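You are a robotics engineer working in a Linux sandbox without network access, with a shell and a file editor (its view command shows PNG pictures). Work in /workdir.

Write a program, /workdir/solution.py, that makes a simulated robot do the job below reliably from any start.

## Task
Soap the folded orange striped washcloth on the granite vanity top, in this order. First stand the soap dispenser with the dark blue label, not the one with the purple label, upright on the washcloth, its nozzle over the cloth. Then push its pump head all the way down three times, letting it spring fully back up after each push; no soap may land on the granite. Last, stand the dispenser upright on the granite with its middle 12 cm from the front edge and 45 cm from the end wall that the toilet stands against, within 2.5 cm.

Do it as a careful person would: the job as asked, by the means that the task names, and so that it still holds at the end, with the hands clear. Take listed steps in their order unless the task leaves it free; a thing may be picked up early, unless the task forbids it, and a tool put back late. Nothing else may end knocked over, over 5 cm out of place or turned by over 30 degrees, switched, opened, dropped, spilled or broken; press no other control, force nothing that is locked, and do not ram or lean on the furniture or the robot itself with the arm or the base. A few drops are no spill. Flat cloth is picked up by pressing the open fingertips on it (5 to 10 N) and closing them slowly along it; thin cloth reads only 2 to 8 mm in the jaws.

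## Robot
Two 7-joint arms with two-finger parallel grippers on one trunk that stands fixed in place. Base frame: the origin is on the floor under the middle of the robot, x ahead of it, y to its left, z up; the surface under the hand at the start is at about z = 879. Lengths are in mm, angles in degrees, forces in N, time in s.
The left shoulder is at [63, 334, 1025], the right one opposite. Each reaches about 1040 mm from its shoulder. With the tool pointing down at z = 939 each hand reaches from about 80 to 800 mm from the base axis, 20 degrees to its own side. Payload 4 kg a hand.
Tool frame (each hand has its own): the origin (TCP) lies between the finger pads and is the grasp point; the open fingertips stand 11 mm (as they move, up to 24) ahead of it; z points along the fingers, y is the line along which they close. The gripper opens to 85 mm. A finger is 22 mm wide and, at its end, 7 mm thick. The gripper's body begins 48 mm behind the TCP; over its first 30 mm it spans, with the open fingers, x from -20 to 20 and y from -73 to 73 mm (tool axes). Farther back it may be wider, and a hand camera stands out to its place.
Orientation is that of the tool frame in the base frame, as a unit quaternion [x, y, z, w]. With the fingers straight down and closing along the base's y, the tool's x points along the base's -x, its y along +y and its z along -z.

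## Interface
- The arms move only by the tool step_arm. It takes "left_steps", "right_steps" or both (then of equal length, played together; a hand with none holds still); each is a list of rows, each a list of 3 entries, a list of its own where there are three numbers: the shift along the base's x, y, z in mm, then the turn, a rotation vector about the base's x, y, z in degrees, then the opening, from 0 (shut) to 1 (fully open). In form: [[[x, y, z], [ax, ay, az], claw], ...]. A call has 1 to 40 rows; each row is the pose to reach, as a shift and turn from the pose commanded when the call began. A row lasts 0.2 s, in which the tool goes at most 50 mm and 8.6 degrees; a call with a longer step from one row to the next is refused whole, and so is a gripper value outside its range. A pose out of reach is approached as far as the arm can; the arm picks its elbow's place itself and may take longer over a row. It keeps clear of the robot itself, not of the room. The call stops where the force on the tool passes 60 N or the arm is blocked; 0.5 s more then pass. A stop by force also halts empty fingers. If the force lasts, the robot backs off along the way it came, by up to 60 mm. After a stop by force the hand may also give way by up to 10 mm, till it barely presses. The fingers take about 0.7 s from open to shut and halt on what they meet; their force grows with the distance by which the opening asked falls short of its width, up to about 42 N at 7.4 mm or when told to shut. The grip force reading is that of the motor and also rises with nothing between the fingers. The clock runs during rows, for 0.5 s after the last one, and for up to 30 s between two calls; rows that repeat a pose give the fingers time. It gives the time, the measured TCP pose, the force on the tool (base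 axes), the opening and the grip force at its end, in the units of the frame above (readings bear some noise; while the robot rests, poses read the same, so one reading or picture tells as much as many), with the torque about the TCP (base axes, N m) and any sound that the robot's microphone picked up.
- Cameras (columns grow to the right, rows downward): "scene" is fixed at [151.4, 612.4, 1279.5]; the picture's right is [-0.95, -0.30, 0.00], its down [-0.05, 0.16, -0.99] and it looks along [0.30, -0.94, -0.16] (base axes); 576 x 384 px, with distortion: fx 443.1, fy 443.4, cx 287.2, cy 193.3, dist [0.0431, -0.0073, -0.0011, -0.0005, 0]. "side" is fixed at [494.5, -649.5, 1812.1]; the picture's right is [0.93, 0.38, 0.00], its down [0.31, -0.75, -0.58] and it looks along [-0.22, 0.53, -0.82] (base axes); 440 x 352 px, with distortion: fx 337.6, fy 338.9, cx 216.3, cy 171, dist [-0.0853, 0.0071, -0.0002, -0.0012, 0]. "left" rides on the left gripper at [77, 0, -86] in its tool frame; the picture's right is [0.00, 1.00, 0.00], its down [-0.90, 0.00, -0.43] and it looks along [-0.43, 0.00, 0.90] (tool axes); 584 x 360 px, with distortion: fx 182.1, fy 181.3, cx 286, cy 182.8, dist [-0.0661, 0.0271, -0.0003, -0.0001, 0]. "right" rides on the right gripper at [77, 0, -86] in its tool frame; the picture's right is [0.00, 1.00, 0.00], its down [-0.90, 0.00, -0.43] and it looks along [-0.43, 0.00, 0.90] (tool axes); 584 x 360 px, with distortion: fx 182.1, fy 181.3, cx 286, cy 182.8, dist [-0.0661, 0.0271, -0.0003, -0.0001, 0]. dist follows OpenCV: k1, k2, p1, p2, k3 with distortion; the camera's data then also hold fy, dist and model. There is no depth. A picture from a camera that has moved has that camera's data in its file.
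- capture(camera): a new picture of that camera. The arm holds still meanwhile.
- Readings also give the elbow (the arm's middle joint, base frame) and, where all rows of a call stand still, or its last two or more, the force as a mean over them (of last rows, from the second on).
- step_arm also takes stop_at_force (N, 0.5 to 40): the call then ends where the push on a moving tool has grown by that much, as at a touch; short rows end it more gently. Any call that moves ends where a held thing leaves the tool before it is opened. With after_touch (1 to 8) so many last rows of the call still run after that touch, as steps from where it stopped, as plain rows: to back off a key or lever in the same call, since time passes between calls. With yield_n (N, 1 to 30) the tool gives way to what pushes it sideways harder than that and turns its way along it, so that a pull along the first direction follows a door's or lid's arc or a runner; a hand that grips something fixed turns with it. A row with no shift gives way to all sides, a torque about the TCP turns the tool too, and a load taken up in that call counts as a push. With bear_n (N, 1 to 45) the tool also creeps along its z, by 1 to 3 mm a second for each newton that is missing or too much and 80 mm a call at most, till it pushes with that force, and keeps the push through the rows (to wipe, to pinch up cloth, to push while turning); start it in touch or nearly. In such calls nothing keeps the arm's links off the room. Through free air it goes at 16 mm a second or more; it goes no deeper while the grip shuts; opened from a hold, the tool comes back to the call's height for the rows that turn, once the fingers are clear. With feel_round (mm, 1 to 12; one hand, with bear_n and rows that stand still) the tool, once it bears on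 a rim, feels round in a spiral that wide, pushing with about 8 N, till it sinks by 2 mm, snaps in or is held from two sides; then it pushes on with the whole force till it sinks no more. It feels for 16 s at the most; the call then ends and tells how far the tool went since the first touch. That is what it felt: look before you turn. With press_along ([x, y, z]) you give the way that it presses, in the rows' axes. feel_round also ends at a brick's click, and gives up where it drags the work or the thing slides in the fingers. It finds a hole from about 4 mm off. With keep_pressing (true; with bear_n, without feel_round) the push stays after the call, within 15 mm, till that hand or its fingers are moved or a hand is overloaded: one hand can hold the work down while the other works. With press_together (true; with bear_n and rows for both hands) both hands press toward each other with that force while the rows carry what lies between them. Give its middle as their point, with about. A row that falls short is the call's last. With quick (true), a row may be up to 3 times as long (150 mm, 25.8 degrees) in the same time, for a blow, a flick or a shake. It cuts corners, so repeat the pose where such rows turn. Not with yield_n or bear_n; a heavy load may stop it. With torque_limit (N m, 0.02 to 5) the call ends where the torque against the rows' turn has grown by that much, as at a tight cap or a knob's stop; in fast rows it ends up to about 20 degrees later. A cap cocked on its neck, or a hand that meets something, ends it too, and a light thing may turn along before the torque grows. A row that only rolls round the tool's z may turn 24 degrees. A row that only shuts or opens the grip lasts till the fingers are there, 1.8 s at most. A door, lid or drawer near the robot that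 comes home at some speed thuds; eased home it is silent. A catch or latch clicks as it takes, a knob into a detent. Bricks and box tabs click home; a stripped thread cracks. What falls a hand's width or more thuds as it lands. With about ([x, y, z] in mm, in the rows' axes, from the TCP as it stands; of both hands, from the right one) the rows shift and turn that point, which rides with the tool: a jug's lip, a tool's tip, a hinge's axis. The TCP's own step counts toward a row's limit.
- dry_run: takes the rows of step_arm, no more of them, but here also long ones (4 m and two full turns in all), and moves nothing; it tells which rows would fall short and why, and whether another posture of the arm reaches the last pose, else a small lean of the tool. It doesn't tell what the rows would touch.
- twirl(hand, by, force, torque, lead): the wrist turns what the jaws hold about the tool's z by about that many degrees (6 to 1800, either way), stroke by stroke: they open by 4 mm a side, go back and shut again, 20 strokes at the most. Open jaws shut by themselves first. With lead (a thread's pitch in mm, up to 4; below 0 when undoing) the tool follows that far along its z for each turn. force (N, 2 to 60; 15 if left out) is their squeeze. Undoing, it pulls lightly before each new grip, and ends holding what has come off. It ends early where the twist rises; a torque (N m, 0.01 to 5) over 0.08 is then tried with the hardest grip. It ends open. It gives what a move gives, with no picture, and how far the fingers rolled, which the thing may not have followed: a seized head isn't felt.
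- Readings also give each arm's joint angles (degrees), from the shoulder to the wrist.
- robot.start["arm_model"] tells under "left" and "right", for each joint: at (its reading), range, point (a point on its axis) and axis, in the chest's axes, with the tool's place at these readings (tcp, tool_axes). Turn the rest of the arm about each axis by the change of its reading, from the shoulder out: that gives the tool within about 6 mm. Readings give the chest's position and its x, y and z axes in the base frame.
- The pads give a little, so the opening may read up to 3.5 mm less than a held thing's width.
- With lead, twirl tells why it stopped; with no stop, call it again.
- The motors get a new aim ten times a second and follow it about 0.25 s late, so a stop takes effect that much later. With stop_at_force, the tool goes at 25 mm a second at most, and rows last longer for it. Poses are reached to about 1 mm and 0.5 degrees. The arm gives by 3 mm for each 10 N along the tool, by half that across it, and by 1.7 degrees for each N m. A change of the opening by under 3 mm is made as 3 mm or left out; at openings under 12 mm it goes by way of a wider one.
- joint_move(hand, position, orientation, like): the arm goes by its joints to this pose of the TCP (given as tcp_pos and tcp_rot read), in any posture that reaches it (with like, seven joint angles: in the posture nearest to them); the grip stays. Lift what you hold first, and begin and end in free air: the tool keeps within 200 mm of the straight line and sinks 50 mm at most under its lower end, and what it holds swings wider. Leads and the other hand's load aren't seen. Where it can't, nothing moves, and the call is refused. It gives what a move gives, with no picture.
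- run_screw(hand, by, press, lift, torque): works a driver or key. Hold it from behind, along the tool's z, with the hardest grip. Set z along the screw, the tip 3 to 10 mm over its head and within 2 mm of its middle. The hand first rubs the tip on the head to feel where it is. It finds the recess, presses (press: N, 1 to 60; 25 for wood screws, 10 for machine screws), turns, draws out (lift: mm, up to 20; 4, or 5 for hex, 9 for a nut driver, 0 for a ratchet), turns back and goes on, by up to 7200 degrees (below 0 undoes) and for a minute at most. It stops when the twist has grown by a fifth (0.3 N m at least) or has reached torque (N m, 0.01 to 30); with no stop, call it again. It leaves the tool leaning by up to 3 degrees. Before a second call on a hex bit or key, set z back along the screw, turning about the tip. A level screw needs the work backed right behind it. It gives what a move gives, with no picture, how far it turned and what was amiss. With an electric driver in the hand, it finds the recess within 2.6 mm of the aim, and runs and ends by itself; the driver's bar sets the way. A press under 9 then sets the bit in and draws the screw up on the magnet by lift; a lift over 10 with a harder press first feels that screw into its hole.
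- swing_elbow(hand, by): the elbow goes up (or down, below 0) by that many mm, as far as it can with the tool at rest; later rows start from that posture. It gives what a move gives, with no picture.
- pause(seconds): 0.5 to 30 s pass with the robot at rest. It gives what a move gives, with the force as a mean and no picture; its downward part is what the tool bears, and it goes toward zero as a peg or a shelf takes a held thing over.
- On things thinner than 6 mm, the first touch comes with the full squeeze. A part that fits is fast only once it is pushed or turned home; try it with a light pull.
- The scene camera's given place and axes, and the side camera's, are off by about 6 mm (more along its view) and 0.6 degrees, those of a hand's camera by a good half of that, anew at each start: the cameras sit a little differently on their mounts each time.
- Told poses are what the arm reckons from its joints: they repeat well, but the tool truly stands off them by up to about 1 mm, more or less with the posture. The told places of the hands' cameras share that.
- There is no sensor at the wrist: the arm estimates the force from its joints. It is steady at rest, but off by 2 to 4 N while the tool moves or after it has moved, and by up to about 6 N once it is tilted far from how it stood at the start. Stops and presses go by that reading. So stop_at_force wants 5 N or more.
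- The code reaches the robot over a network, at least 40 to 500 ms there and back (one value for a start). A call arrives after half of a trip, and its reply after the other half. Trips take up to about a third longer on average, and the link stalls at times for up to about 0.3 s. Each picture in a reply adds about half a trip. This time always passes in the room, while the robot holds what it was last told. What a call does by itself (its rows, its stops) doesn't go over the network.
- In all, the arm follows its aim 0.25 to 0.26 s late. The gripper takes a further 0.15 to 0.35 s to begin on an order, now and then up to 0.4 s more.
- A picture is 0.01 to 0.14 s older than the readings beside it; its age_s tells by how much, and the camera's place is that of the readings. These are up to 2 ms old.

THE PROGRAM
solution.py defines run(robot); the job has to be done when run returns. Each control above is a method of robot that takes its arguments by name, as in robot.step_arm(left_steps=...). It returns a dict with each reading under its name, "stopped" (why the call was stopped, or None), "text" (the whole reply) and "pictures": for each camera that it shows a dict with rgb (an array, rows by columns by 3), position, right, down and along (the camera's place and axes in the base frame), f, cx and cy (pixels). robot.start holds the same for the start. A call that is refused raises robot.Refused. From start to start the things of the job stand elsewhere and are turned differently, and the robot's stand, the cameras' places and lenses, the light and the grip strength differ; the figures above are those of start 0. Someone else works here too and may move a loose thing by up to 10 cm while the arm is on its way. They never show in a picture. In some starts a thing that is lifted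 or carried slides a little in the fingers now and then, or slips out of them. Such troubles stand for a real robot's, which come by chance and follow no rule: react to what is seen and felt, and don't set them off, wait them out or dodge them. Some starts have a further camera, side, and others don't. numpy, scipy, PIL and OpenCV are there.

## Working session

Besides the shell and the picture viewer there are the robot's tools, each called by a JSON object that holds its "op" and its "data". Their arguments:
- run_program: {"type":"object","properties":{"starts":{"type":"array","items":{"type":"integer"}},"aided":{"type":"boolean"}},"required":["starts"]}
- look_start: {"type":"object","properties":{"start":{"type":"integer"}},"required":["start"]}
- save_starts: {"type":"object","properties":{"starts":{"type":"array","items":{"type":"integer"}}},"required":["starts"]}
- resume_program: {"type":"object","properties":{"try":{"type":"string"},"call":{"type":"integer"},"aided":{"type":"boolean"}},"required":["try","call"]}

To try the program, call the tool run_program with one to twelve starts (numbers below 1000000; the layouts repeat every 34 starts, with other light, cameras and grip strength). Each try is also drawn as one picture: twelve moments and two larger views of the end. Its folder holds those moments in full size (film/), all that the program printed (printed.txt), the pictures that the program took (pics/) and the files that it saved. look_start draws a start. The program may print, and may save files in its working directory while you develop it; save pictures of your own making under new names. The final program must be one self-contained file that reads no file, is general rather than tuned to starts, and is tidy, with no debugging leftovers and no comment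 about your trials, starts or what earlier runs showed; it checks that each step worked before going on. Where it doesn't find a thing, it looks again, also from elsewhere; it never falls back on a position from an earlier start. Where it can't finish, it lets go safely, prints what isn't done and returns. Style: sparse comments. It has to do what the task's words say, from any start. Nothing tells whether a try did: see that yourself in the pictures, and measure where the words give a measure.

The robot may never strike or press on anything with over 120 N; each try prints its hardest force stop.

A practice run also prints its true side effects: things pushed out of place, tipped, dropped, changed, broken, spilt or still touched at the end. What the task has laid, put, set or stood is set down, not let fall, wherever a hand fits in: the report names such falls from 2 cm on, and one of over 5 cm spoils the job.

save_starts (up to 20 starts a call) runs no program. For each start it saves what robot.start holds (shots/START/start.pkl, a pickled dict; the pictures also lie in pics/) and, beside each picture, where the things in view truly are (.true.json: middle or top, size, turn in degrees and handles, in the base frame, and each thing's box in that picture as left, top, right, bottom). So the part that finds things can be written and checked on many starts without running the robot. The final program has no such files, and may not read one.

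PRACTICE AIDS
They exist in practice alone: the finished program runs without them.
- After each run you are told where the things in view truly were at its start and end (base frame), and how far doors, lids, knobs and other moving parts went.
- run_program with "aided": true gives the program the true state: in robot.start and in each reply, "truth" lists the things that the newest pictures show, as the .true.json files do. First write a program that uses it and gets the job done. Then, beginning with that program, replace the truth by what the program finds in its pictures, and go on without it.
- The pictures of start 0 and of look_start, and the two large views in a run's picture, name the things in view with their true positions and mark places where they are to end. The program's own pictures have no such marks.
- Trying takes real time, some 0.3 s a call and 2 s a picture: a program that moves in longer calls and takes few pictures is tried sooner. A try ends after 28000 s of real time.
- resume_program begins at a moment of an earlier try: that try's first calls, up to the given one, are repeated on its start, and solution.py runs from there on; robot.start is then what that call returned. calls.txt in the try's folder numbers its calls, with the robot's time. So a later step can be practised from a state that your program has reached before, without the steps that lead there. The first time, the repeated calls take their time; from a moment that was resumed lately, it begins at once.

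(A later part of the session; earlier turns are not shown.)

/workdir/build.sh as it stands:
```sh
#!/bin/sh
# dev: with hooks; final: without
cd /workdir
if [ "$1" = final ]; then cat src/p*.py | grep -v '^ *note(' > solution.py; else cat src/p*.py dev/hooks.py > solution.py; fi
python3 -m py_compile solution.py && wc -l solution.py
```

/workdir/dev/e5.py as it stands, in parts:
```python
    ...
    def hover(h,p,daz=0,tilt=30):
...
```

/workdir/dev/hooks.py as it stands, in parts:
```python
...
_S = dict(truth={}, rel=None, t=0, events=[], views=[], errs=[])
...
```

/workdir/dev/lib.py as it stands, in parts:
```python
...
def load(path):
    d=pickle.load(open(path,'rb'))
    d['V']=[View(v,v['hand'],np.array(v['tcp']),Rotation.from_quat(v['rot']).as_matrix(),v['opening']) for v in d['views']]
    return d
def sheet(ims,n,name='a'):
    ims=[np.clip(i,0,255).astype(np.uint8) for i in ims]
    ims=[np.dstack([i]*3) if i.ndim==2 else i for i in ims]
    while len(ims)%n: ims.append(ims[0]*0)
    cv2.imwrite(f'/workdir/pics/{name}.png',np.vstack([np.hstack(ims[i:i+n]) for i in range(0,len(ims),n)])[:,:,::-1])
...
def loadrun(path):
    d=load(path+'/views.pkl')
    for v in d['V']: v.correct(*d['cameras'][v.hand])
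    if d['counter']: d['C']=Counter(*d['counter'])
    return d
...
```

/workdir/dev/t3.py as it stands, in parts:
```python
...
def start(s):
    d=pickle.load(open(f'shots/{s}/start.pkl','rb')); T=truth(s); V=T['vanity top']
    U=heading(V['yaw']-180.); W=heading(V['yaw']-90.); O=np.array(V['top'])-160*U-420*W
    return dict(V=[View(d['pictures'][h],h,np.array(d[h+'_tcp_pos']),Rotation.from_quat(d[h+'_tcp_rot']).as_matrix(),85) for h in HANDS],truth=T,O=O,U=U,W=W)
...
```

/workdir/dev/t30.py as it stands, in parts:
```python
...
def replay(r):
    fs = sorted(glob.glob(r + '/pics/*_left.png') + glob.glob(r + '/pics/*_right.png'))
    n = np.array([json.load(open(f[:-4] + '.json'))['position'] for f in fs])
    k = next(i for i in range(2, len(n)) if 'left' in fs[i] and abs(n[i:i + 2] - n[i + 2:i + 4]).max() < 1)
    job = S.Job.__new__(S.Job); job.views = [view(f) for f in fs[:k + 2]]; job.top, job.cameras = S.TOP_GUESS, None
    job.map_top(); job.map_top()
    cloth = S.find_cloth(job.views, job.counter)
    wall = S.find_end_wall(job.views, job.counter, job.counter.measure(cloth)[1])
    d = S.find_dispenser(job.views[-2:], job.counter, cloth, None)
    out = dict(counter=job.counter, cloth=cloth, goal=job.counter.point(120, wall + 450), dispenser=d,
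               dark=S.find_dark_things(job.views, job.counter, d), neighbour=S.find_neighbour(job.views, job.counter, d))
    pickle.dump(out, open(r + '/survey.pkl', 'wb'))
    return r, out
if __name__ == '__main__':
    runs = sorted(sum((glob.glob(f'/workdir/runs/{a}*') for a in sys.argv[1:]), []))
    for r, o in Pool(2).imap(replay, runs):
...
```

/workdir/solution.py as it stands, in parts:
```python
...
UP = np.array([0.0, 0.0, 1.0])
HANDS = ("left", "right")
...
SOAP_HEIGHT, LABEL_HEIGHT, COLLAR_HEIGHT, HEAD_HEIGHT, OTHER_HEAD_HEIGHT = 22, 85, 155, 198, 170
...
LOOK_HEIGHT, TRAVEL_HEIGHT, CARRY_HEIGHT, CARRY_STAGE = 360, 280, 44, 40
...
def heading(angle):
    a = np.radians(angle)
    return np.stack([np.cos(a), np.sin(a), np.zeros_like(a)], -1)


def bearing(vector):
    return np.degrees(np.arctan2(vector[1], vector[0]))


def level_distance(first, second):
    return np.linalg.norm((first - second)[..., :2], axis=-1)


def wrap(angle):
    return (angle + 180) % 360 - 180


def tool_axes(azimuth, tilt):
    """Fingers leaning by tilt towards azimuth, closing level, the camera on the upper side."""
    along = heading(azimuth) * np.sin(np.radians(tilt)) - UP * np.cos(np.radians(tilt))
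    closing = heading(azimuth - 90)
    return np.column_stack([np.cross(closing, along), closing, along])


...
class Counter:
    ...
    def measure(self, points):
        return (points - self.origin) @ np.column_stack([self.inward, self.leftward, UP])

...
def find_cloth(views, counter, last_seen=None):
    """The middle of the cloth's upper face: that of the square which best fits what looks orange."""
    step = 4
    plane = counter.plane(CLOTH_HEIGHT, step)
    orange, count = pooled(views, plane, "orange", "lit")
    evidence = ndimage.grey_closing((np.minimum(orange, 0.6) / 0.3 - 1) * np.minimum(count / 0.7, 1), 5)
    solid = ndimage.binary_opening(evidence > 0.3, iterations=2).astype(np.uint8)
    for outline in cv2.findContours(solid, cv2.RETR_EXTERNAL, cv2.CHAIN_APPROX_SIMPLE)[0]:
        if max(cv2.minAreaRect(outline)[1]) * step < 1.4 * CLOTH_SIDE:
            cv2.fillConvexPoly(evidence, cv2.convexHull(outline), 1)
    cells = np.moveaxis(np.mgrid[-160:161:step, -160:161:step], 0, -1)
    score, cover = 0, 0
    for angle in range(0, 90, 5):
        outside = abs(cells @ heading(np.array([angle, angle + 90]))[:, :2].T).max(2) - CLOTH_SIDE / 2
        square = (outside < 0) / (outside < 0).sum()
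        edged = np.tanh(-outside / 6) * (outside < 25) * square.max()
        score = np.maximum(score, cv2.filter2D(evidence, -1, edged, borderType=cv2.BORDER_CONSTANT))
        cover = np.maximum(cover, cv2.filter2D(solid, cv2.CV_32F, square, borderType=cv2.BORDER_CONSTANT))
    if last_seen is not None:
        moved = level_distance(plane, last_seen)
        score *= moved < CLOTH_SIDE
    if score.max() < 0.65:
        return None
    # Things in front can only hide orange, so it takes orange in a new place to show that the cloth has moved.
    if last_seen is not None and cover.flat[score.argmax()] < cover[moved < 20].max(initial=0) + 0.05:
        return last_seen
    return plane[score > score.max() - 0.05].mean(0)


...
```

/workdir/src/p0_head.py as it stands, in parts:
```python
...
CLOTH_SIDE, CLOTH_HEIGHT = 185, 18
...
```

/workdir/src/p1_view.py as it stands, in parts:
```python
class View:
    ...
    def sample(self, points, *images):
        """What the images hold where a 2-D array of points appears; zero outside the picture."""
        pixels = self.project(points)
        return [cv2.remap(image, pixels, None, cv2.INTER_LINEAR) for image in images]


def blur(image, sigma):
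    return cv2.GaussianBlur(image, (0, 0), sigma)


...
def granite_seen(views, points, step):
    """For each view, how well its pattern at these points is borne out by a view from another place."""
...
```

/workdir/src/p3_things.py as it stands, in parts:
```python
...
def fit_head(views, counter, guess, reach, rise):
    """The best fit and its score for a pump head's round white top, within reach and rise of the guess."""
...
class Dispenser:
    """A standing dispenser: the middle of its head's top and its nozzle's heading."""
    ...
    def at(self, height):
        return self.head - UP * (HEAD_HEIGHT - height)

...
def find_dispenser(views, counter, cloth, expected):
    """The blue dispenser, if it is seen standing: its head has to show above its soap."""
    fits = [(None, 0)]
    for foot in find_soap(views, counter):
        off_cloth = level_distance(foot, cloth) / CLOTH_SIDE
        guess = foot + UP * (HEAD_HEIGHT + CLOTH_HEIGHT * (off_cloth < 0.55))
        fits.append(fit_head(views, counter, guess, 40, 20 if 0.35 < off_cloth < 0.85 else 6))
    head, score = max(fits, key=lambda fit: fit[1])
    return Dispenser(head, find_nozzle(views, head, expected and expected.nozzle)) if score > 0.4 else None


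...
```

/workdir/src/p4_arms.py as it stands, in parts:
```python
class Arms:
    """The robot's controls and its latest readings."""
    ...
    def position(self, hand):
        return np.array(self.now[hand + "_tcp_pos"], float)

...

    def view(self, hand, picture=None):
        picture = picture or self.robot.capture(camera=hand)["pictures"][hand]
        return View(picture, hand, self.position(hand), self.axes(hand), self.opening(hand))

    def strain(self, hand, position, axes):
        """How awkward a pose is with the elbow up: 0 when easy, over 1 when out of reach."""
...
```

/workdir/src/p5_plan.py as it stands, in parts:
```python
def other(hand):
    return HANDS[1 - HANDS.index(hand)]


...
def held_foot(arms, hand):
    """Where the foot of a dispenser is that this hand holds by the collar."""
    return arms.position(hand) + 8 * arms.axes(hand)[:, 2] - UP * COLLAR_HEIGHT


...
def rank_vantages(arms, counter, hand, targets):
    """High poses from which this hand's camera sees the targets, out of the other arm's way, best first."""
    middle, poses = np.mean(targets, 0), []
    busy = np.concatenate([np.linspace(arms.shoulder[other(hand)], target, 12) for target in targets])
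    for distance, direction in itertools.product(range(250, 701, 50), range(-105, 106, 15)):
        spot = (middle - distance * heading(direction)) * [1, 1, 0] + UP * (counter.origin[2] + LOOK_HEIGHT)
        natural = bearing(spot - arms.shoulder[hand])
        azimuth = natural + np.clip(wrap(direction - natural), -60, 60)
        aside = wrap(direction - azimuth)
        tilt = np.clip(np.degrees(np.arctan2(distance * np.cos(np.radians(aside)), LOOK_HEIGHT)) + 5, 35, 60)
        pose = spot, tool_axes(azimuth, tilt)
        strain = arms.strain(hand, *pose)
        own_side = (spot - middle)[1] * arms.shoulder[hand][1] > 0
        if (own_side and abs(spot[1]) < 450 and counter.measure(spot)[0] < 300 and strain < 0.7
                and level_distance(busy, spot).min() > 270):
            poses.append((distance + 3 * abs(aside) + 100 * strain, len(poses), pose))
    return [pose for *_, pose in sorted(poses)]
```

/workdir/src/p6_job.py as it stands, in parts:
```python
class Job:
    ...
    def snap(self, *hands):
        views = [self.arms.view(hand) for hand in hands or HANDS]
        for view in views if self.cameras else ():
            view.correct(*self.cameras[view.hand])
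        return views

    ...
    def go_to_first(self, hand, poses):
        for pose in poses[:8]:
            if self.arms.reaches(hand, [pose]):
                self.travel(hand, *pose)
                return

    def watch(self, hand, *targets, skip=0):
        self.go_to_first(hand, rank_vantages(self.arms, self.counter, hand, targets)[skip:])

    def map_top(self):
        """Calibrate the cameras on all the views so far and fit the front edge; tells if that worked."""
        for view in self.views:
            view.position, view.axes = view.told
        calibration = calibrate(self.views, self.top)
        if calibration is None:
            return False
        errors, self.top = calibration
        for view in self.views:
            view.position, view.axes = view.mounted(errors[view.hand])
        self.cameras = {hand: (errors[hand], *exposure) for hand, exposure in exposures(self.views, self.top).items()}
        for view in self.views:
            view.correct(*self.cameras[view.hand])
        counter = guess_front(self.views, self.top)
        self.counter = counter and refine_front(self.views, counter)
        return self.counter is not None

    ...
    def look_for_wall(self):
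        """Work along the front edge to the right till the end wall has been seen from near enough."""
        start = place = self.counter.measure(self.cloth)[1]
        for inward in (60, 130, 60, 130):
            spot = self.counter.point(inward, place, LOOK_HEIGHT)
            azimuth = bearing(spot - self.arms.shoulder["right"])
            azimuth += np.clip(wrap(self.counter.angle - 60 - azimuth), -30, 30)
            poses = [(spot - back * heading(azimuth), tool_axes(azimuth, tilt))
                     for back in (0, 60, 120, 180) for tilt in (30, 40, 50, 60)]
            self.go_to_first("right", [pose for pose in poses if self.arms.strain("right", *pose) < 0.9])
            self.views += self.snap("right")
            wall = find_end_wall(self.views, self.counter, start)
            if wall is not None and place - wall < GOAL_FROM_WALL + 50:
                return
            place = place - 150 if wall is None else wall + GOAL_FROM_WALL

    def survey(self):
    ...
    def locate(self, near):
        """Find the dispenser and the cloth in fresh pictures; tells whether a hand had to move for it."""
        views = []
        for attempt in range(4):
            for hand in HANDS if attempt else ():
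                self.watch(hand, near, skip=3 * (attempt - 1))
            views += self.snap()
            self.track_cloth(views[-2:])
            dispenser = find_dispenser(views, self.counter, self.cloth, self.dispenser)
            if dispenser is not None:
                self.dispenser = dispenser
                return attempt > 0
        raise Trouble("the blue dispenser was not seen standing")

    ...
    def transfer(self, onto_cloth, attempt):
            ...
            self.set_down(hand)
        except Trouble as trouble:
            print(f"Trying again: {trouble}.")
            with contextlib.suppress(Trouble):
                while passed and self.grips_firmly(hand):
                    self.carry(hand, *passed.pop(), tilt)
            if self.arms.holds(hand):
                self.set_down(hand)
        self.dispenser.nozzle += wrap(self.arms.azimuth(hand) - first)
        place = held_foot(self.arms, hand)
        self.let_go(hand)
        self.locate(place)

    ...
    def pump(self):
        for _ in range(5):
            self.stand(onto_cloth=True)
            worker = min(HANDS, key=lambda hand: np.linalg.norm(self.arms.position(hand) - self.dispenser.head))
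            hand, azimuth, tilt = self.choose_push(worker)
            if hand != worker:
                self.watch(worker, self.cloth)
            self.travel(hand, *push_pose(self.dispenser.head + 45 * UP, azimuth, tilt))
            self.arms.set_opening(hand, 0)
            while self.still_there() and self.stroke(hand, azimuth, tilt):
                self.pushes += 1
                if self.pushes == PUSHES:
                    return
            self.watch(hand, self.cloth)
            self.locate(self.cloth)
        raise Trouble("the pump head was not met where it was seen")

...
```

View /workdir/pics/a.png

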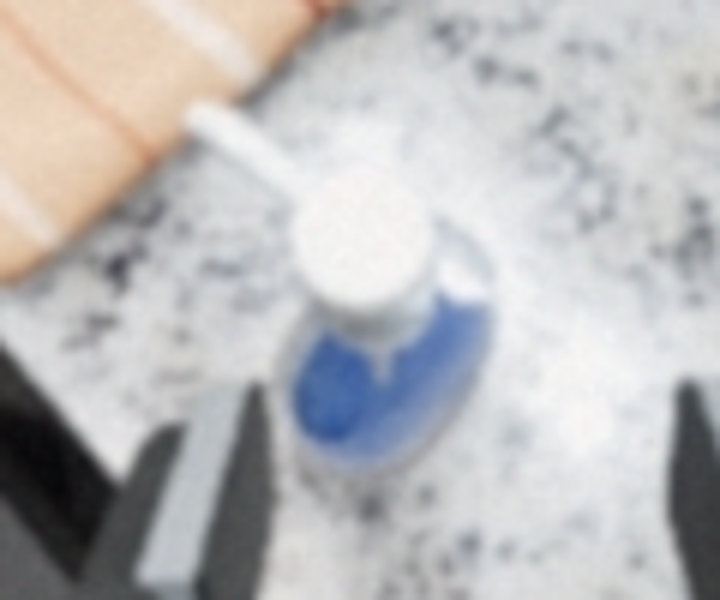

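```bash
cd /workdir && python - <<'EOF'
def sub(p, old, new):
    s = open(p).read(); assert s.count(old) == 1, (p, old, s.count(old)); open(p, 'w').write(s.replace(old, new))
sub('src/p3_things.py', '''    fits = [(None, 0)]
''', '''    fits = []
''')
sub('src/p3_things.py', '''        fits.append(fit_head(views, counter, guess, 40, 20 if 0.35 < off_cloth < 0.85 else 6))
    head, score = max(fits, key=lambda fit: fit[1])
''', '''        head, score = fit_head(views, counter, guess, 40, 20 if 0.35 < off_cloth < 0.85 else 6)
        # Glare on the granite can drown the head's rim, so a faint fit will do where the head is expected.
        fits.append((head, score + 0.25 * (expected is not None and level_distance(head, expected.head) < 8)))
    head, score = max(fits, key=lambda fit: fit[1], default=(None, 0))
''')
sub('src/p5_plan.py', '''        own_side = (spot - middle)[1] * arms.shoulder[hand][1] > 0
        if (own_side and abs(spot[1]) < 450 and counter.measure(spot)[0] < 300 and strain < 0.7
                and level_distance(busy, spot).min() > 270):
''', '''        own_side = (spot - middle)[1] * arms.shoulder[hand][1] > 0
        in_front = spot[0] > 150 and abs(spot[1]) < 450 and counter.measure(spot)[0] < 300
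        if own_side and in_front and abs(aside) < 50 and strain < 0.7 and level_distance(busy, spot).min() > 270:
''')
sub('src/p4_arms.py', '''    def view(self, hand, picture=None):
''', '''    def nearer(self, point):
        return min(HANDS, key=lambda hand: level_distance(self.position(hand), point))

    def view(self, hand, picture=None):
''')
p = 'src/p6_job.py'
sub(p, '''            worker = min(HANDS, key=lambda hand: np.linalg.norm(self.arms.position(hand) - self.dispenser.head))
''', '''            worker = self.arms.nearer(self.dispenser.head)
''')
sub(p, '''    def map_top(self):
''', '''    def hover(self, hand, spot, azimuth):
        """Look down along this azimuth from the spot, or from as little short of it as the arm needs."""
        poses = [(spot - back * heading(azimuth), tool_axes(azimuth, tilt))
                 for back in (0, 60, 120, 180) for tilt in (30, 40, 50, 60)]
        self.go_to_first(hand, [pose for pose in poses if self.arms.strain(hand, *pose) < 0.9])

    def map_top(self):
''')
sub(p, '''            azimuth += np.clip(wrap(self.counter.angle - 60 - azimuth), -30, 30)
            poses = [(spot - back * heading(azimuth), tool_axes(azimuth, tilt))
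                     for back in (0, 60, 120, 180) for tilt in (30, 40, 50, 60)]
            self.go_to_first("right", [pose for pose in poses if self.arms.strain("right", *pose) < 0.9])
''', '''            self.hover("right", spot, azimuth + np.clip(wrap(self.counter.angle - 60 - azimuth), -30, 30))
''')
sub(p, '''        views = []
        for attempt in range(4):
            for hand in HANDS if attempt else ():
                self.watch(hand, near, skip=3 * (attempt - 1))
            views += self.snap()
''', '''        views, hand = [], self.arms.nearer(near)
        above = near * [1, 1, 0] + UP * (self.top + TRAVEL_HEIGHT)
        for attempt, turn in enumerate((None, 0, -35, 35)):
            if attempt:
                self.watch(other(hand), near, skip=3 * (attempt - 1))
                azimuth = bearing(near - self.arms.shoulder[hand]) + turn
                self.hover(hand, above - 100 * heading(azimuth), azimuth)
            views += self.snap()
''')
sub(p, '''        self.dispenser.nozzle += wrap(self.arms.azimuth(hand) - first)
        place = held_foot(self.arms, hand)
''', '''        place, turn = held_foot(self.arms, hand), wrap(self.arms.azimuth(hand) - first)
        self.dispenser = Dispenser(place + UP * HEAD_HEIGHT, self.dispenser.nozzle + turn)
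''')
EOF
./build.sh final && awk 'length>120' solution.py; cat > dev/t32.py <<'EOF'
import sys, glob, pickle, importlib.util, types
sys.path.insert(0, '/workdir')
import numpy as np
import solution as S
spec = importlib.util.spec_from_file_location('old', '/workdir/dev/final_v2.py'); O = importlib.util.module_from_spec(spec); sys.modules['old'] = O; spec.loader.exec_module(O)
for r in sorted(glob.glob('/workdir/runs/03[36]_*/survey.pkl'))[:9]:
    o = pickle.load(open(r, 'rb')); n = int(r.split('start')[1][:4]) % 34
    arms = S.Arms(types.SimpleNamespace(start=pickle.load(open(f'/workdir/shots/{n}/start.pkl', 'rb'))))
    foot, cloth, goal = o['dispenser'].at(0), o['cloth'], o['goal']
    line = []
    for name, t in (('F', [foot]), ('FC', [foot, cloth]), ('C', [cloth]), ('CG', [cloth, goal]), ('G', [goal])):
        for hand in S.HANDS:
            a, b = O.rank_vantages(arms, o['counter'], hand, t), S.rank_vantages(arms, o['counter'], hand, t)
            if not b or not np.allclose(a[0][0], b[0][0]):
                line.append(f"{name}/{hand[0]} {a[0][0][:2].round().astype(int).tolist() if a else None}->{b[0][0][:2].round().astype(int).tolist() if b else None}")
    hov = []
    for name, t in (('F', foot), ('C', cloth), ('G', goal)):
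        for hand in S.HANDS:
            c = ''
            for turn in (0, -35, 35):
                az = S.bearing(t - arms.shoulder[hand]) + turn; spot = t * [1, 1, 0] + S.UP * 1159 - 100 * S.heading(az)
                ok = [(back, tilt) for back in (0, 60, 120, 180) for tilt in (30, 40, 50, 60) if arms.strain(hand, spot - back * S.heading(az), S.tool_axes(az, tilt)) < 0.9]
                c += f'{ok[0][0]}/{ok[0][1]} ' if ok else '- '
            hov.append(f'{name}{hand[0]}: {c}')
    print(n, line)
    if n in (0, 3, 4, 8): print('    ', '| '.join(hov))
EOF
python dev/t32.py
```

```text
1035 solution.py
0 ['C/l [79, 26]->[339, 176]', 'C/r [416, -414]->[339, -424]', 'CG/l [62, 45]->[345, 162]', 'CG/r [-187, -380]->None', 'G/r None->None']
     Fl: 0/30 0/30 0/30 | Fr: 0/30 0/30 0/30 | Cl: 0/30 0/30 0/30 | Cr: 0/30 0/30 0/30 | Gl: 0/30 0/30 0/30 | Gr: - 0/30 0/30 
1 ['C/l [75, 77]->[335, 227]', 'C/r [413, -363]->[335, -373]', 'CG/l [-5, 13]->[341, 213]', 'CG/r [-190, -329]->None', 'G/r [-183, -443]->None']
2 ['CG/l [-2, 14]->[344, 214]', 'CG/r [-187, -328]->None', 'G/r [-180, -442]->None']
3 []
     Fl: 0/30 0/30 0/30 | Fr: 0/50 60/60 60/60 | Cl: 0/30 0/30 0/30 | Cr: 0/30 0/40 0/40 | Gl: 0/60 180/60 180/60 | Gr: 0/50 60/60 60/60 
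4 ['CG/l [-4, 13]->[342, 213]', 'CG/r [-189, -329]->None', 'G/r [-182, -445]->None']
     Fl: 0/30 0/30 0/30 | Fr: 0/30 0/40 0/40 | Cl: 0/30 0/30 0/30 | Cr: 0/30 0/30 0/30 | Gl: 0/30 0/30 0/30 | Gr: - 0/30 0/30 
5 ['C/l [77, 78]->[337, 228]', 'CG/l [-3, 13]->[343, 213]', 'CG/r [-188, -329]->None', 'G/r [-181, -444]->None']
6 ['C/l [77, 26]->[337, 176]', 'C/r [414, -414]->[337, -424]', 'CG/l [61, 45]->[344, 162]', 'CG/r [-188, -380]->None', 'G/r None->None']
7 ['C/l [78, 29]->[338, 179]', 'C/r [416, -410]->[338, -421]', 'CG/l [61, 48]->[344, 165]', 'CG/r [-187, -377]->None', 'G/r None->None']
8 ['CG/r [-186, -393]->None', 'G/r None->None']
     Fl: 0/30 0/30 0/30 | Fr: 0/30 0/40 0/40 | Cl: 0/30 0/30 0/30 | Cr: 0/30 0/30 0/30 | Gl: 0/30 0/30 0/30 | Gr: 0/30 0/30 0/30 
```

```bash
cd /workdir && sed -i 's/enumerate((None, 0, -35, 35))/enumerate((None, -35, 35, 0))/' src/p6_job.py && ./build.sh && cat >> solution.py <<'EOF'

_find0, _locate1 = find_dispenser, Job.locate
_R = dict(n=0, skip=0)
def find_dispenser(views, counter, cloth, expected):
    d = _find0(views[-2:], counter, cloth, None)
    b = _S['truth'].get('blue soap pump')
    if _R['forced']:
        _S.setdefault('looks', []).append(None if d is None or b is None else int(round(np.linalg.norm((d.head - b['handles'][0])[:2]))))
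    if _R['skip']:
        _R['skip'] -= 1
        return None
    return _find0(views, counter, cloth, expected)
def _locate2(self, near):
    _R['n'] += 1
    _R['forced'] = _R['n'] in (1, 2, 4, 6)
    _R['skip'] = 3 * _R['forced']
    r = _locate1(self, near)
    if _R['forced']: print('forced', _R['n'], _S.pop('looks'))
    return r
Job.locate = _locate2
EOF
python -m py_compile solution.py && echo ok
```

```text
1148 solution.py
ok
```

{"op": "run_program", "data": {"starts": [2040,2043,2044], "aided": true}}

```text
start 2040: the program ran to its end; ended at 250 s after 206 calls; force stops 0; side effects: none; picture: runs/039_start2040/film.png
truly, at the start (base frame, mm): blue soap bottle middle [429.0, 40.0, 961.0], turned -145.0 degrees; orange washcloth middle [335.0, -123.0, 890.0], its own corners [[425.0, -21.0, 882.0], [409.0, -18.0, 887.0], [409.0, -15.0, 893.0], [426.0, -37.0, 897.0]], 27% lying open; blue soap pump middle [424.0, 46.0, 1072.0], slid to -0.0 (shut 0.0, open 13.0); vanity top top [390.0, -380.0, 879.0], turned 180.0 degrees; lilac soap pump middle [684.0, 29.0, 1044.0], slid to -0.0 (shut 0.0, open 13.0); mini hair clip jaw middle [465.0, -42.0, 884.0], turned to -0.0 degrees (shut 0.0, open 55.0); tall plastic cup middle [615.0, -76.0, 963.0], turned -125.0 degrees; mini hair clip jaw middle [500.0, -90.0, 884.0], turned to -0.0 degrees (shut 0.0, open 55.0); lilac soap bottle middle [690.0, 24.0, 947.0], turned -130.0 degrees
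truly, at the end (base frame, mm): blue soap bottle middle [351.0, -350.0, 961.0], turned -154.0 degrees; orange washcloth middle [335.0, -123.0, 890.0], its own corners [[425.0, -21.0, 882.0], [409.0, -18.0, 887.0], [409.0, -15.0, 893.0], [426.0, -38.0, 897.0]], 27% lying open; blue soap pump middle [347.0, -343.0, 1072.0], slid to -0.0 (shut 0.0, open 13.0); vanity top top [390.0, -380.0, 879.0], turned 180.0 degrees; paper towel roll middle [534.0, -564.0, 1023.0], turned 180.0 degrees; paper towel stand middle [534.0, -564.0, 1040.0], turned -145.0 degrees
truly, parts that move: blue soap pump slides from 0 (shut) to 13 (open) mm: -0 at the start, -0 to 13 on the way, -0 at the end; lilac soap pump slides from 0 (shut) to 13 (open) mm: -0 at the start, -0 to -0 on the way, -0 at the end; mini hair clip jaw turns from 0 (shut) to 55 (open) degrees: -0 at the start, -0 to -0 on the way, -0 at the end; mini hair clip jaw turns from 0 (shut) to 55 (open) degrees: -0 at the start, -0 to -0 on the way, -0 at the end; bathroom spray trigger turns from 0 (shut) to 22 (open) degrees: -0 at the start, -0 to -0 on the way, -0 at the end; hot faucet handle turns from 0 (shut) to 75 (open) degrees: 0 at the start, 0 to 0 on the way, 0 at the end; cold faucet handle turns from 0 (shut) to 75 (open) degrees: 0 at the start, 0 to 0 on the way, 0 at the end; sink drain lift rod slides from 0 (shut) to 24 (open) mm: -0 at the start, -0 to -0 on the way, -0 at the end
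forced 1 [0, 1, 2, 1]
forced 2 [1, 1, 0, 1]
forced 4 [1, 0, 1, 1]
forced 6 [1, 1, 1, 1]
Done: the cloth is soaped and the dispenser stands at its place.
plans ['r56/40/58', 'r56/40/58', 'r58/40/47'] r38/0 cpu 16 mem 342 trust [1.0, 0.98] goal [1, 0, 1] end [1.0, 0.0] maxerr [1.5, 3.2, 3.0, 1.6] bottoms 3 at 19N max 43N still [0.6, 1.0] held [0.8, -2.5]
t=54 had to look again
t=82 had to look again
t=133 had to look again
t=248 had to look again

start 2043: the program ran to its end; ended at 491 s after 533 calls; force stops 0; side effects: none; picture: runs/039_start2043/film.png
truly, at the start (base frame, mm): blue soap bottle middle [770.0, 251.0, 961.0], turned -100.0 degrees; orange washcloth middle [783.0, 44.0, 890.0], its own corners [[775.0, 179.0, 882.0], [762.0, 171.0, 887.0], [759.0, 173.0, 893.0], [787.0, 169.0, 897.0]], 27% lying open; blue soap pump middle [762.0, 252.0, 1072.0], slid to -0.0 (shut 0.0, open 13.0); vanity top top [1004.0, -99.0, 879.0], turned -135.0 degrees
truly, at the end (base frame, mm): blue soap bottle middle [755.0, 252.0, 961.0], turned -100.0 degrees; orange washcloth middle [783.0, 44.0, 890.0], its own corners [[775.0, 179.0, 882.0], [762.0, 171.0, 887.0], [759.0, 173.0, 893.0], [787.0, 169.0, 897.0]], 27% lying open; blue soap pump middle [747.0, 254.0, 1072.0], slid to -0.0 (shut 0.0, open 13.0); vanity top top [1004.0, -99.0, 879.0], turned -135.0 degrees; lilac soap pump middle [923.0, 398.0, 1044.0], slid to -0.0 (shut 0.0, open 13.0); tall plastic cup middle [948.0, 275.0, 963.0], turned -80.0 degrees; bathroom spray trigger middle [442.0, 680.0, 1087.0], turned to -0.0 degrees (shut 0.0, open 22.0); wipes tub lid middle [304.0, 695.0, 1094.0], turned to -0.0 degrees (shut 0.0, open 120.0); lilac soap bottle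 middle [931.0, 399.0, 947.0], turned -85.0 degrees; cold faucet handle middle [789.0, 523.0, 944.0], turned to 0.0 degrees (shut 0.0, open 75.0); wipes tub middle [305.0, 697.0, 984.0], turned -35.0 degrees
truly, parts that move: blue soap pump slides from 0 (shut) to 13 (open) mm: -0 at the start, -0 to -0 on the way, -0 at the end; bathroom spray trigger turns from 0 (shut) to 22 (open) degrees: -0 at the start, -0 to -0 on the way, -0 at the end; hot faucet handle turns from 0 (shut) to 75 (open) degrees: 0 at the start, 0 to 0 on the way, 0 at the end; glass spray trigger turns from 0 (shut) to 22 (open) degrees: -0 at the start, -0 to -0 on the way, -0 at the end; wipes tub lid turns from 0 (shut) to 120 (open) degrees: -0 at the start, -0 to -0 on the way, -0 at the end; sink drain lift rod slides from 0 (shut) to 24 (open) mm: -0 at the start, -0 to -0 on the way, -0 at the end; cold faucet handle turns from 0 (shut) to 75 (open) degrees: 0 at the start, 0 to 0 on the way, 0 at the end; lilac soap pump slides from 0 (shut) to 13 (open) mm: -0 at the start, -0 to -0 on the way, -0 at the end
forced 1 [0, 1, 2, 2]
forced 2 [2, 3, 2, 4]
Trying again: the dispenser did not come to stand.
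forced 4 [3, 4, 2, 4]
Trying again: the dispenser did not come to stand.
forced 6 [3, 4, 2, 4]
Trying again: the dispenser did not come to stand.
Trying again: the dispenser did not come to stand.
Trying again: the dispenser did not come to stand.
Trying again: the dispenser did not come to stand.
Trying again: the dispenser did not come to stand.
Stopped: the dispenser could not be stood in its place. Not done: stand the dispenser on the cloth; push the pump three times; stand it at its place.
plans ['r60/65/62', 'r60/65/62', 'r70/70/62', 'r60/70/62', 'r60/75/62', 'r60/75/62', 'r40/75/62', 'r40/75/62'] None cpu 40 mem 434 trust [1.0, 1.0] goal [6, -4, 1] end [-200.0, 358.0] maxerr [5.9, 2.5, 2.0, 494.2] bottoms 0 at 0N max 0N still [0, 0] held [0.7, -2.3]
t=48 had to look again
t=70 had to look again
t=144 had to look again
t=219 had to look again

start 2044: the program ran to its end; ended at 296 s after 214 calls; force stops 0; side effects: none; picture: runs/039_start2044/film.png
truly, at the start (base frame, mm): blue soap bottle middle [682.0, 176.0, 961.0], turned -145.0 degrees; orange washcloth middle [335.0, -73.0, 890.0], its own corners [[425.0, 29.0, 882.0], [409.0, 32.0, 887.0], [409.0, 35.0, 893.0], [426.0, 13.0, 897.0]], 27% lying open; blue soap pump middle [678.0, 181.0, 1072.0], slid to -0.0 (shut 0.0, open 13.0); vanity top top [390.0, -330.0, 879.0], turned 180.0 degrees; lilac soap pump middle [684.0, 79.0, 1044.0], slid to -0.0 (shut 0.0, open 13.0); tall plastic cup middle [615.0, -26.0, 963.0], turned -125.0 degrees
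truly, at the end (base frame, mm): blue soap bottle middle [351.0, -294.0, 961.0], turned -147.0 degrees; orange washcloth middle [335.0, -73.0, 890.0], its own corners [[425.0, 29.0, 882.0], [409.0, 32.0, 887.0], [409.0, 35.0, 893.0], [426.0, 12.0, 897.0]], 27% lying open; blue soap pump middle [346.0, -287.0, 1072.0], slid to -0.0 (shut 0.0, open 13.0); vanity top top [390.0, -330.0, 879.0], turned 180.0 degrees; paper towel roll middle [534.0, -514.0, 1023.0], turned 180.0 degrees; paper towel stand middle [534.0, -514.0, 1040.0], turned -145.0 degrees
truly, parts that move: blue soap pump slides from 0 (shut) to 13 (open) mm: -0 at the start, -0 to 13 on the way, -0 at the end; lilac soap pump slides from 0 (shut) to 13 (open) mm: -0 at the start, -0 to -0 on the way, -0 at the end; cold faucet handle turns from 0 (shut) to 75 (open) degrees: 0.1 at the start, 0.1 to 0.1 on the way, 0.1 at the end; bathroom spray trigger turns from 0 (shut) to 22 (open) degrees: -0 at the start, -0 to -0 on the way, -0 at the end; hot faucet handle turns from 0 (shut) to 75 (open) degrees: 0 at the start, 0 to 0 on the way, 0 at the end; sink drain lift rod slides from 0 (shut) to 24 (open) mm: -0 at the start, -0 to -0 on the way, -0 at the end; glass spray trigger turns from 0 (shut) to 22 (open) degrees: -0 at the start, -0 to -0 on the way, -0 at the end; wipes tub lid turns from 0 (shut) to 120 (open) degrees: -0 at the start, -0 to -0 on the way, -0 at the end
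forced 1 [1, 3, 2, 2]
forced 2 [2, 1, 2, 2]
forced 4 [1, 2, 1, 1]
forced 6 [1, 1, 1, 1]
Done: the cloth is soaped and the dispenser stands at its place.
plans ['r49/40/44', 'r49/40/44', 'r44/40/48'] r44/0 cpu 17 mem 344 trust [1.0, 1.0] goal [-1, 4, 1] end [1.0, 6.0] maxerr [2.0, 3.5, 3.0, 3.0] bottoms 3 at 20N max 47N still [1.0, 1.0] held [0.5, -7.4]
t=59 had to look again
t=88 had to look again
t=162 had to look again
t=295 had to look again
```

```bash
cd /workdir && ./build.sh final && cp solution.py dev/final_v3.py && md5sum solution.py
```

```text
1035 solution.py
ac0c1c71bfb418b3bd7383d66c57639c  solution.py
```

```bash
cd /workdir && grep -E "^   (cloth|ERR|top)|^> (watch|pick)|capture" runs/039_start2043/log.txt | cut -c1-150 | head -90 | awk '{printf "%s | ", $0} END{print ""}' | sed 's/   //g' | cut -c1-3500; cat dev/t25.py | head -30
```

```text
5 capture left | 6 capture right | top 881.60 {'left': ([3.05, 2.26, -1.37, 0.11, -0.2, -0.14], [172, 171, 170], np.float64(1.0)), 'right': ([3.2, 1.38, 2.93, 0.21, -0.32, 0.08], [17 | cloth 0.97 | 9 capture right | 12 capture right | 15 capture right | > watch ['left', [759.0, 238.0, 882.0]]  | > watch ['right', [759.0, 238.0, 882.0]]  | 20 capture left | 21 capture right | top 879.61 {'left': ([2.29, 1.4, 0.47, 0.17, -0.28, 0.02], [171, 169, 168], np.float64(1.0)), 'right': ([2.97, 1.13, 4.84, 0.18, -0.35, 0.16], [177 | 22 capture left | 23 capture right | cloth 0.97 | cloth 0.96 | > watch ['right', [759.0, 238.0, 882.0]] {'skip': 0} | 28 capture left | 29 capture right | cloth 1.06 | cloth 0.97 | > watch ['right', [759.0, 238.0, 882.0]] {'skip': 3} | 34 capture left | 35 capture right | cloth 1.06 | cloth 1.00 | > watch ['right', [759.0, 238.0, 882.0]] {'skip': 6} | 40 capture left | 41 capture right | cloth 0.00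 | ERR head 1.02 -0.75 2.50 nozzle 2.00 cloth -330.73 367.20 | > watch ['left', [771.0, 250.0, 881.0], [452.0, 411.0, 898.0]]  | > pick ['right', 60.0, 65]  | 45 capture left | 46 capture right | cloth 0.14 | > watch ['left', [771.0, 250.0, 881.0]] {'skip': 0} | 52 capture left | 53 capture right | cloth 0.27 | > watch ['left', [771.0, 250.0, 881.0]] {'skip': 3} | 58 capture left | 59 capture right | cloth 0.00 | > watch ['left', [771.0, 250.0, 881.0]] {'skip': 6} | 62 capture left | 63 capture right | cloth 0.10 | ERR head 1.88 -0.84 2.04 nozzle 0.00 cloth -330.73 367.20 | > watch ['left', [772.0, 250.0, 881.0], [452.0, 411.0, 898.0]]  | > pick ['right', 60.0, 65]  | 67 capture left | 68 capture right | cloth 0.16 | ERR head 3.91 -0.04 1.13 nozzle 2.00 cloth -330.73 367.20 | 72 capture right | 74 capture right | 76 capture right | 78 capture right | 80 capture right | 82 capture right | 84 capture right | 86 capture right | 88 capture right | 90 capture right | 92 capture right | 94 capture right | 96 capture right | 98 capture right | 99 capture left | 100 capture right | cloth 0.22 | 103 capture right | 105 capture right | 107 capture right | 109 capture right | 111 capture right | 113 capture right | 115 capture right | 117 capture right | 119 capture right | 121 capture right | 123 capture right | 125 capture right | 129 capture left | 130 capture right | cloth 0.16 | > watch ['left', [766.0, 253.0, 880.0]] {'skip': 0} | 136 capture left | 137 capture right | 
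exec(open('/workdir/dev/lib.py').read())
d=loadrun(sys.argv[1]); C=d['C']; ims=[]
plane=C.plane(CLOTH_HEIGHT,4)
print([(i,v['hand'],v['t']) for i,v in enumerate(d['views'])][:40])
for i in map(int,sys.argv[2:]):
    V=d['V'][i]; rgb,o,l=V.sample(plane,V.rgb,V.orange,V.lit)
    ims+=[cv2.resize(x[::-1,::-1][:,310:460].astype(np.uint8),None,fx=2,fy=2) for x in (rgb,np.dstack([o*255,o*160+l*60,l*90]))]
sheet(ims,4)
```

```bash
cd /workdir && cat > dev/t33.py <<'EOF'
exec(open('/workdir/dev/lib.py').read())
d=loadrun(sys.argv[1]); C=d['C']; ims=[]
plane=C.plane(CLOTH_HEIGHT,4)
for i in map(int,sys.argv[2:]):
    V=d['V'][i]; rgb,o,l=V.sample(plane,V.rgb,V.orange,V.lit)
    ims+=[cv2.resize(V.rgb,(406,250)), cv2.resize(np.dstack([V.orange*255,V.orange*160+V.lit*60,V.lit*90]).astype(np.uint8),(406,250))]
    print(i, V.hand, V.position.round())
sheet(ims,4)
EOF
python dev/t33.py 039_start2043 11 12 13 14 15 16 2>&1 | tail; grep -n "def sheet" -A8 dev/lib.py | head -12
```

```text
Traceback (most recent call last):
  File "/workdir/dev/t33.py", line 2, in <module>
    d=loadrun(sys.argv[1]); C=d['C']; ims=[]
  File "<string>", line 16, in loadrun
  File "<string>", line 6, in load
FileNotFoundError: [Errno 2] No such file or directory: '039_start2043/views.pkl'
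9:def sheet(ims,n,name='a'):
10-    ims=[np.clip(i,0,255).astype(np.uint8) for i in ims]
11-    ims=[np.dstack([i]*3) if i.ndim==2 else i for i in ims]
12-    while len(ims)%n: ims.append(ims[0]*0)
13-    cv2.imwrite(f'/workdir/pics/{name}.png',np.vstack([np.hstack(ims[i:i+n]) for i in range(0,len(ims),n)])[:,:,::-1])
14-np.set_printoptions(precision=2,suppress=True,linewidth=170)
15-def loadrun(path):
16-    d=load(path+'/views.pkl')
17-    for v in d['V']: v.correct(*d['cameras'][v.hand])
```

View /workdir/pics/a.png

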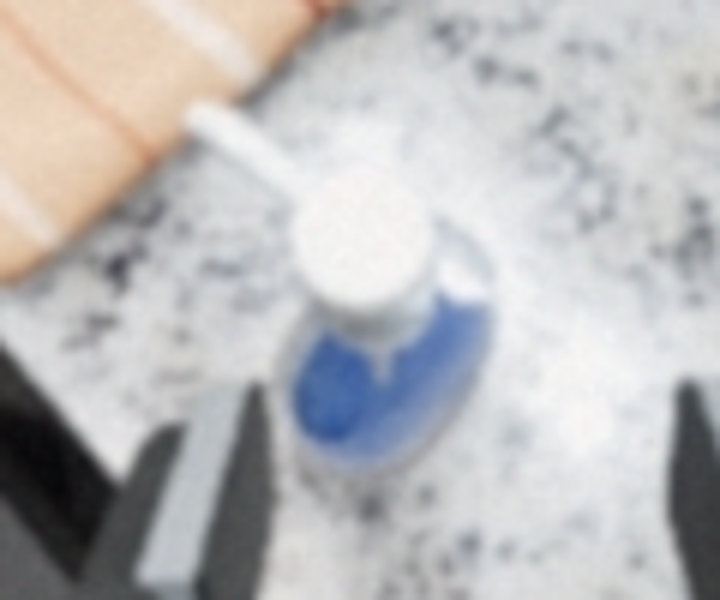

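```bash
cd /workdir && python dev/t33.py runs/039_start2043 11 12 13 14 15 16 2>&1 | tail
```

```text
11 left [ 701.  288. 1272.]
12 right [ 610.  -29. 1352.]
13 left [ 691.  201. 1272.]
14 right [ 667. -115. 1350.]
15 left [ 681.  247. 1272.]
16 right [ 652. -171. 1349.]
```

View /workdir/pics/a.png

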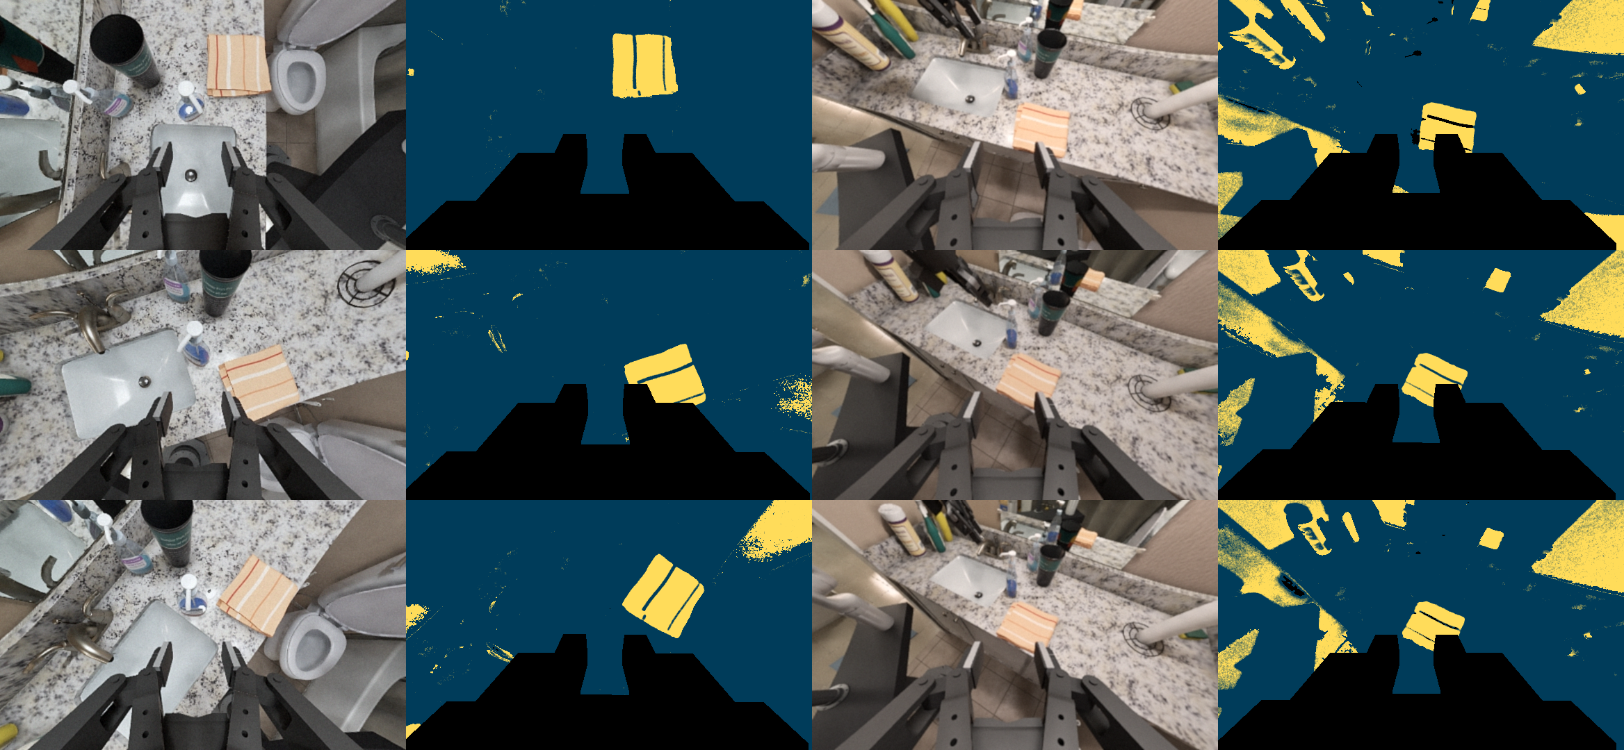

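```bash
cd /workdir && cat > dev/t34.py <<'EOF'
"""Runner-up of the cloth fit, for the first find and for the pooled views."""
import sys, glob, json, pickle, os, inspect
sys.path.insert(0, '/workdir'); sys.path.insert(0, '/workdir/dev')
import numpy as np
from multiprocessing import Pool
import solution as S
from t30 import view
src = inspect.getsource(S.find_cloth); src = src[:src.index('    if last_seen is not None:')].replace('find_cloth', 'cloth_map') + '    return plane, score\n'
exec(src, S.__dict__)
def peaks(views, counter, true):
    plane, score = S.cloth_map(views, counter)
    far = S.level_distance(plane, true) > 200
    k = (score * far).argmax()
    return round(float((score * ~far).max()), 2), round(float((score * far).max()), 2), int(counter.measure(plane.reshape(-1, 3)[k])[1] - counter.measure(true)[1])
def replay(r):
    fs = sorted(glob.glob(r + '/pics/*_left.png') + glob.glob(r + '/pics/*_right.png'))
    n = int(r.split('start')[1]) % 34
    true = np.array({0: (335, -123), 3: (783, 44), 6: (335, -123), 7: (335, -123), 8: (385, -123)}.get(n, (335, -73)) + (897,), float)
    job = S.Job.__new__(S.Job); job.views = [view(f) for f in fs[:4]]; job.top, job.cameras = S.TOP_GUESS, None
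    if not job.map_top(): return r, None
    out = [peaks(job.views, job.counter, true)]
    for m in (9, 15) if '039' in r else (9,):
        job.views = [view(f) for f in fs[:m]]; job.map_top()
        out.append(peaks(job.views, job.counter, true))
    return r, out
if __name__ == '__main__':
    runs = sorted(sum((glob.glob(f'/workdir/runs/{a}*') for a in sys.argv[1:]), []))
    for r, o in Pool(2).imap(replay, runs): print(r[-4:], o, end=' | ')
EOF
time python dev/t34.py 033_ 036_ 037_ 038_ 039_start2043
```

```text
1020 [(1.05, 0.82, 864), (1.03, 0.84, 866)] | 1021 [(1.05, 0.84, 902), (1.03, 0.83, 900)] | 1022 [(1.08, 0.71, -870), (1.04, 0.7, -870)] | 1023 [(0.97, 0.59, 847), (0.97, 0.54, 1018)] | 1024 [(1.1, 0.62, -877), (1.05, 0.67, 976)] | 1025 [(1.06, 0.69, -873), (1.04, 0.65, -871)] | 1026 [(1.08, 0.4, 862), (1.04, 0.46, -877)] | 1027 [(1.02, 0.61, 1024), (1.02, 0.55, 1022)] | 1028 [(1.05, 0.83, 1066), (1.02, 0.76, 1074)] | 1029 [(1.06, 0.61, -877), (1.03, 0.7, -879)] | 1057 [(0.97, 0.4, 862), (0.97, 0.54, 882)] | 1058 [(1.06, 0.66, -877), (1.03, 0.66, -883)] | 2040 [(1.08, 0.48, 864), (1.04, 0.53, -873)] | 2041 [(1.04, 0.8, 872), (1.03, 0.83, 884)] | 2042 [(1.07, 0.44, 870), (1.04, 0.6, -875)] | 2043 [(0.97, 0.57, 842), (0.97, 0.54, 1014)] | 2044 [(1.07, 0.64, -881), (1.03, 0.57, -879)] | 2045 [(1.09, 0.45, 874), (1.04, 0.57, -875)] | 2046 [(1.08, 0.53, 861), (1.05, 0.54, 1043)] | 2047 [(1.04, 0.5, 869), (1.03, 0.54, 1079)] | 2048 [(1.06, 0.82, 1058), (1.04, 0.54, 1066)] | 2049 [(1.08, 0.71, -875), (1.05, 0.71, -875)] | 2077 [(0.97, 0.73, 838), (0.98, 0.56, 1010)] | 2078 [(1.03, 0.65, -869), (1.02, 0.7, -870)] | 2043 [(0.97, 0.57, 842), (0.97, 0.57, 1014), (0.99, 1.01, 1166)] | 
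real	0m48.642s
user	1m26.726s
sys	0m3.992s
```

```bash
cd /workdir && python - <<'EOF'
s = open('dev/t34.py').read()
old = s[s.index('    k = (score * far).argmax()'):s.index('def replay')]
new = '''    near = S.blur((S.granite_seen(views, counter.plane(0, 4), 4).max(0) > 0.7).astype(np.float32), 25)
    return [round(float(x), 2) for x in (near.flat[(score * ~far).argmax()], near.flat[(score * far).argmax()], (score * far * (near > 0.15)).max())]
'''
open('dev/t35.py', 'w').write(s.replace(old, new))
EOF
python dev/t35.py 033_ 036_ 037_ 038_ 039_start2043
```

```text
1020 [[0.55, 0.15, 0.82], [0.8, 0.28, 0.84]] | 1021 [[0.62, 0.09, 0.64], [0.79, 0.17, 0.83]] | 1022 [[0.8, 0.01, 0.5], [0.87, 0.04, 0.47]] | 1023 [[0.59, 0.07, 0.32], [0.87, 0.01, 0.4]] | 1024 [[0.7, 0.01, 0.46], [0.78, 0.09, 0.54]] | 1025 [[0.71, 0.01, 0.47], [0.78, 0.05, 0.48]] | 1026 [[0.74, 0.17, 0.4], [0.81, 0.07, 0.42]] | 1027 [[0.51, 0.02, 0.32], [0.63, 0.06, 0.38]] | 1028 [[0.72, 0.0, 0.5], [0.79, 0.02, 0.49]] | 1029 [[0.73, 0.01, 0.48], [0.84, 0.03, 0.47]] | 1057 [[0.49, 0.04, 0.22], [0.75, 0.13, 0.5]] | 1058 [[0.74, 0.01, 0.49], [0.86, 0.02, 0.48]] | 2040 [[0.48, 0.14, 0.45], [0.8, 0.05, 0.46]] | 2041 [[0.54, 0.12, 0.62], [0.79, 0.26, 0.83]] | 2042 [[0.71, 0.14, 0.42], [0.77, 0.02, 0.49]] | 2043 [[0.62, 0.08, 0.41], [0.82, 0.01, 0.48]] | 2044 [[0.75, 0.01, 0.42], [0.89, 0.03, 0.46]] | 2045 [[0.77, 0.14, 0.44], [0.83, 0.05, 0.5]] | 2046 [[0.75, 0.15, 0.53], [0.85, 0.04, 0.44]] | 2047 [[0.53, 0.13, 0.46], [0.77, 0.01, 0.45]] | 2048 [[0.53, 0.0, 0.43], [0.62, 0.06, 0.42]] | 2049 [[0.74, 0.01, 0.5], [0.84, 0.03, 0.49]] | 2077 [[0.62, 0.08, 0.52], [0.88, 0.02, 0.49]] | 2078 [[0.52, 0.01, 0.33], [0.76, 0.03, 0.43]] | 2043 [[0.62, 0.08, 0.41], [0.83, 0.01, 0.48], [0.96, 0.04, 0.61]] | 
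```

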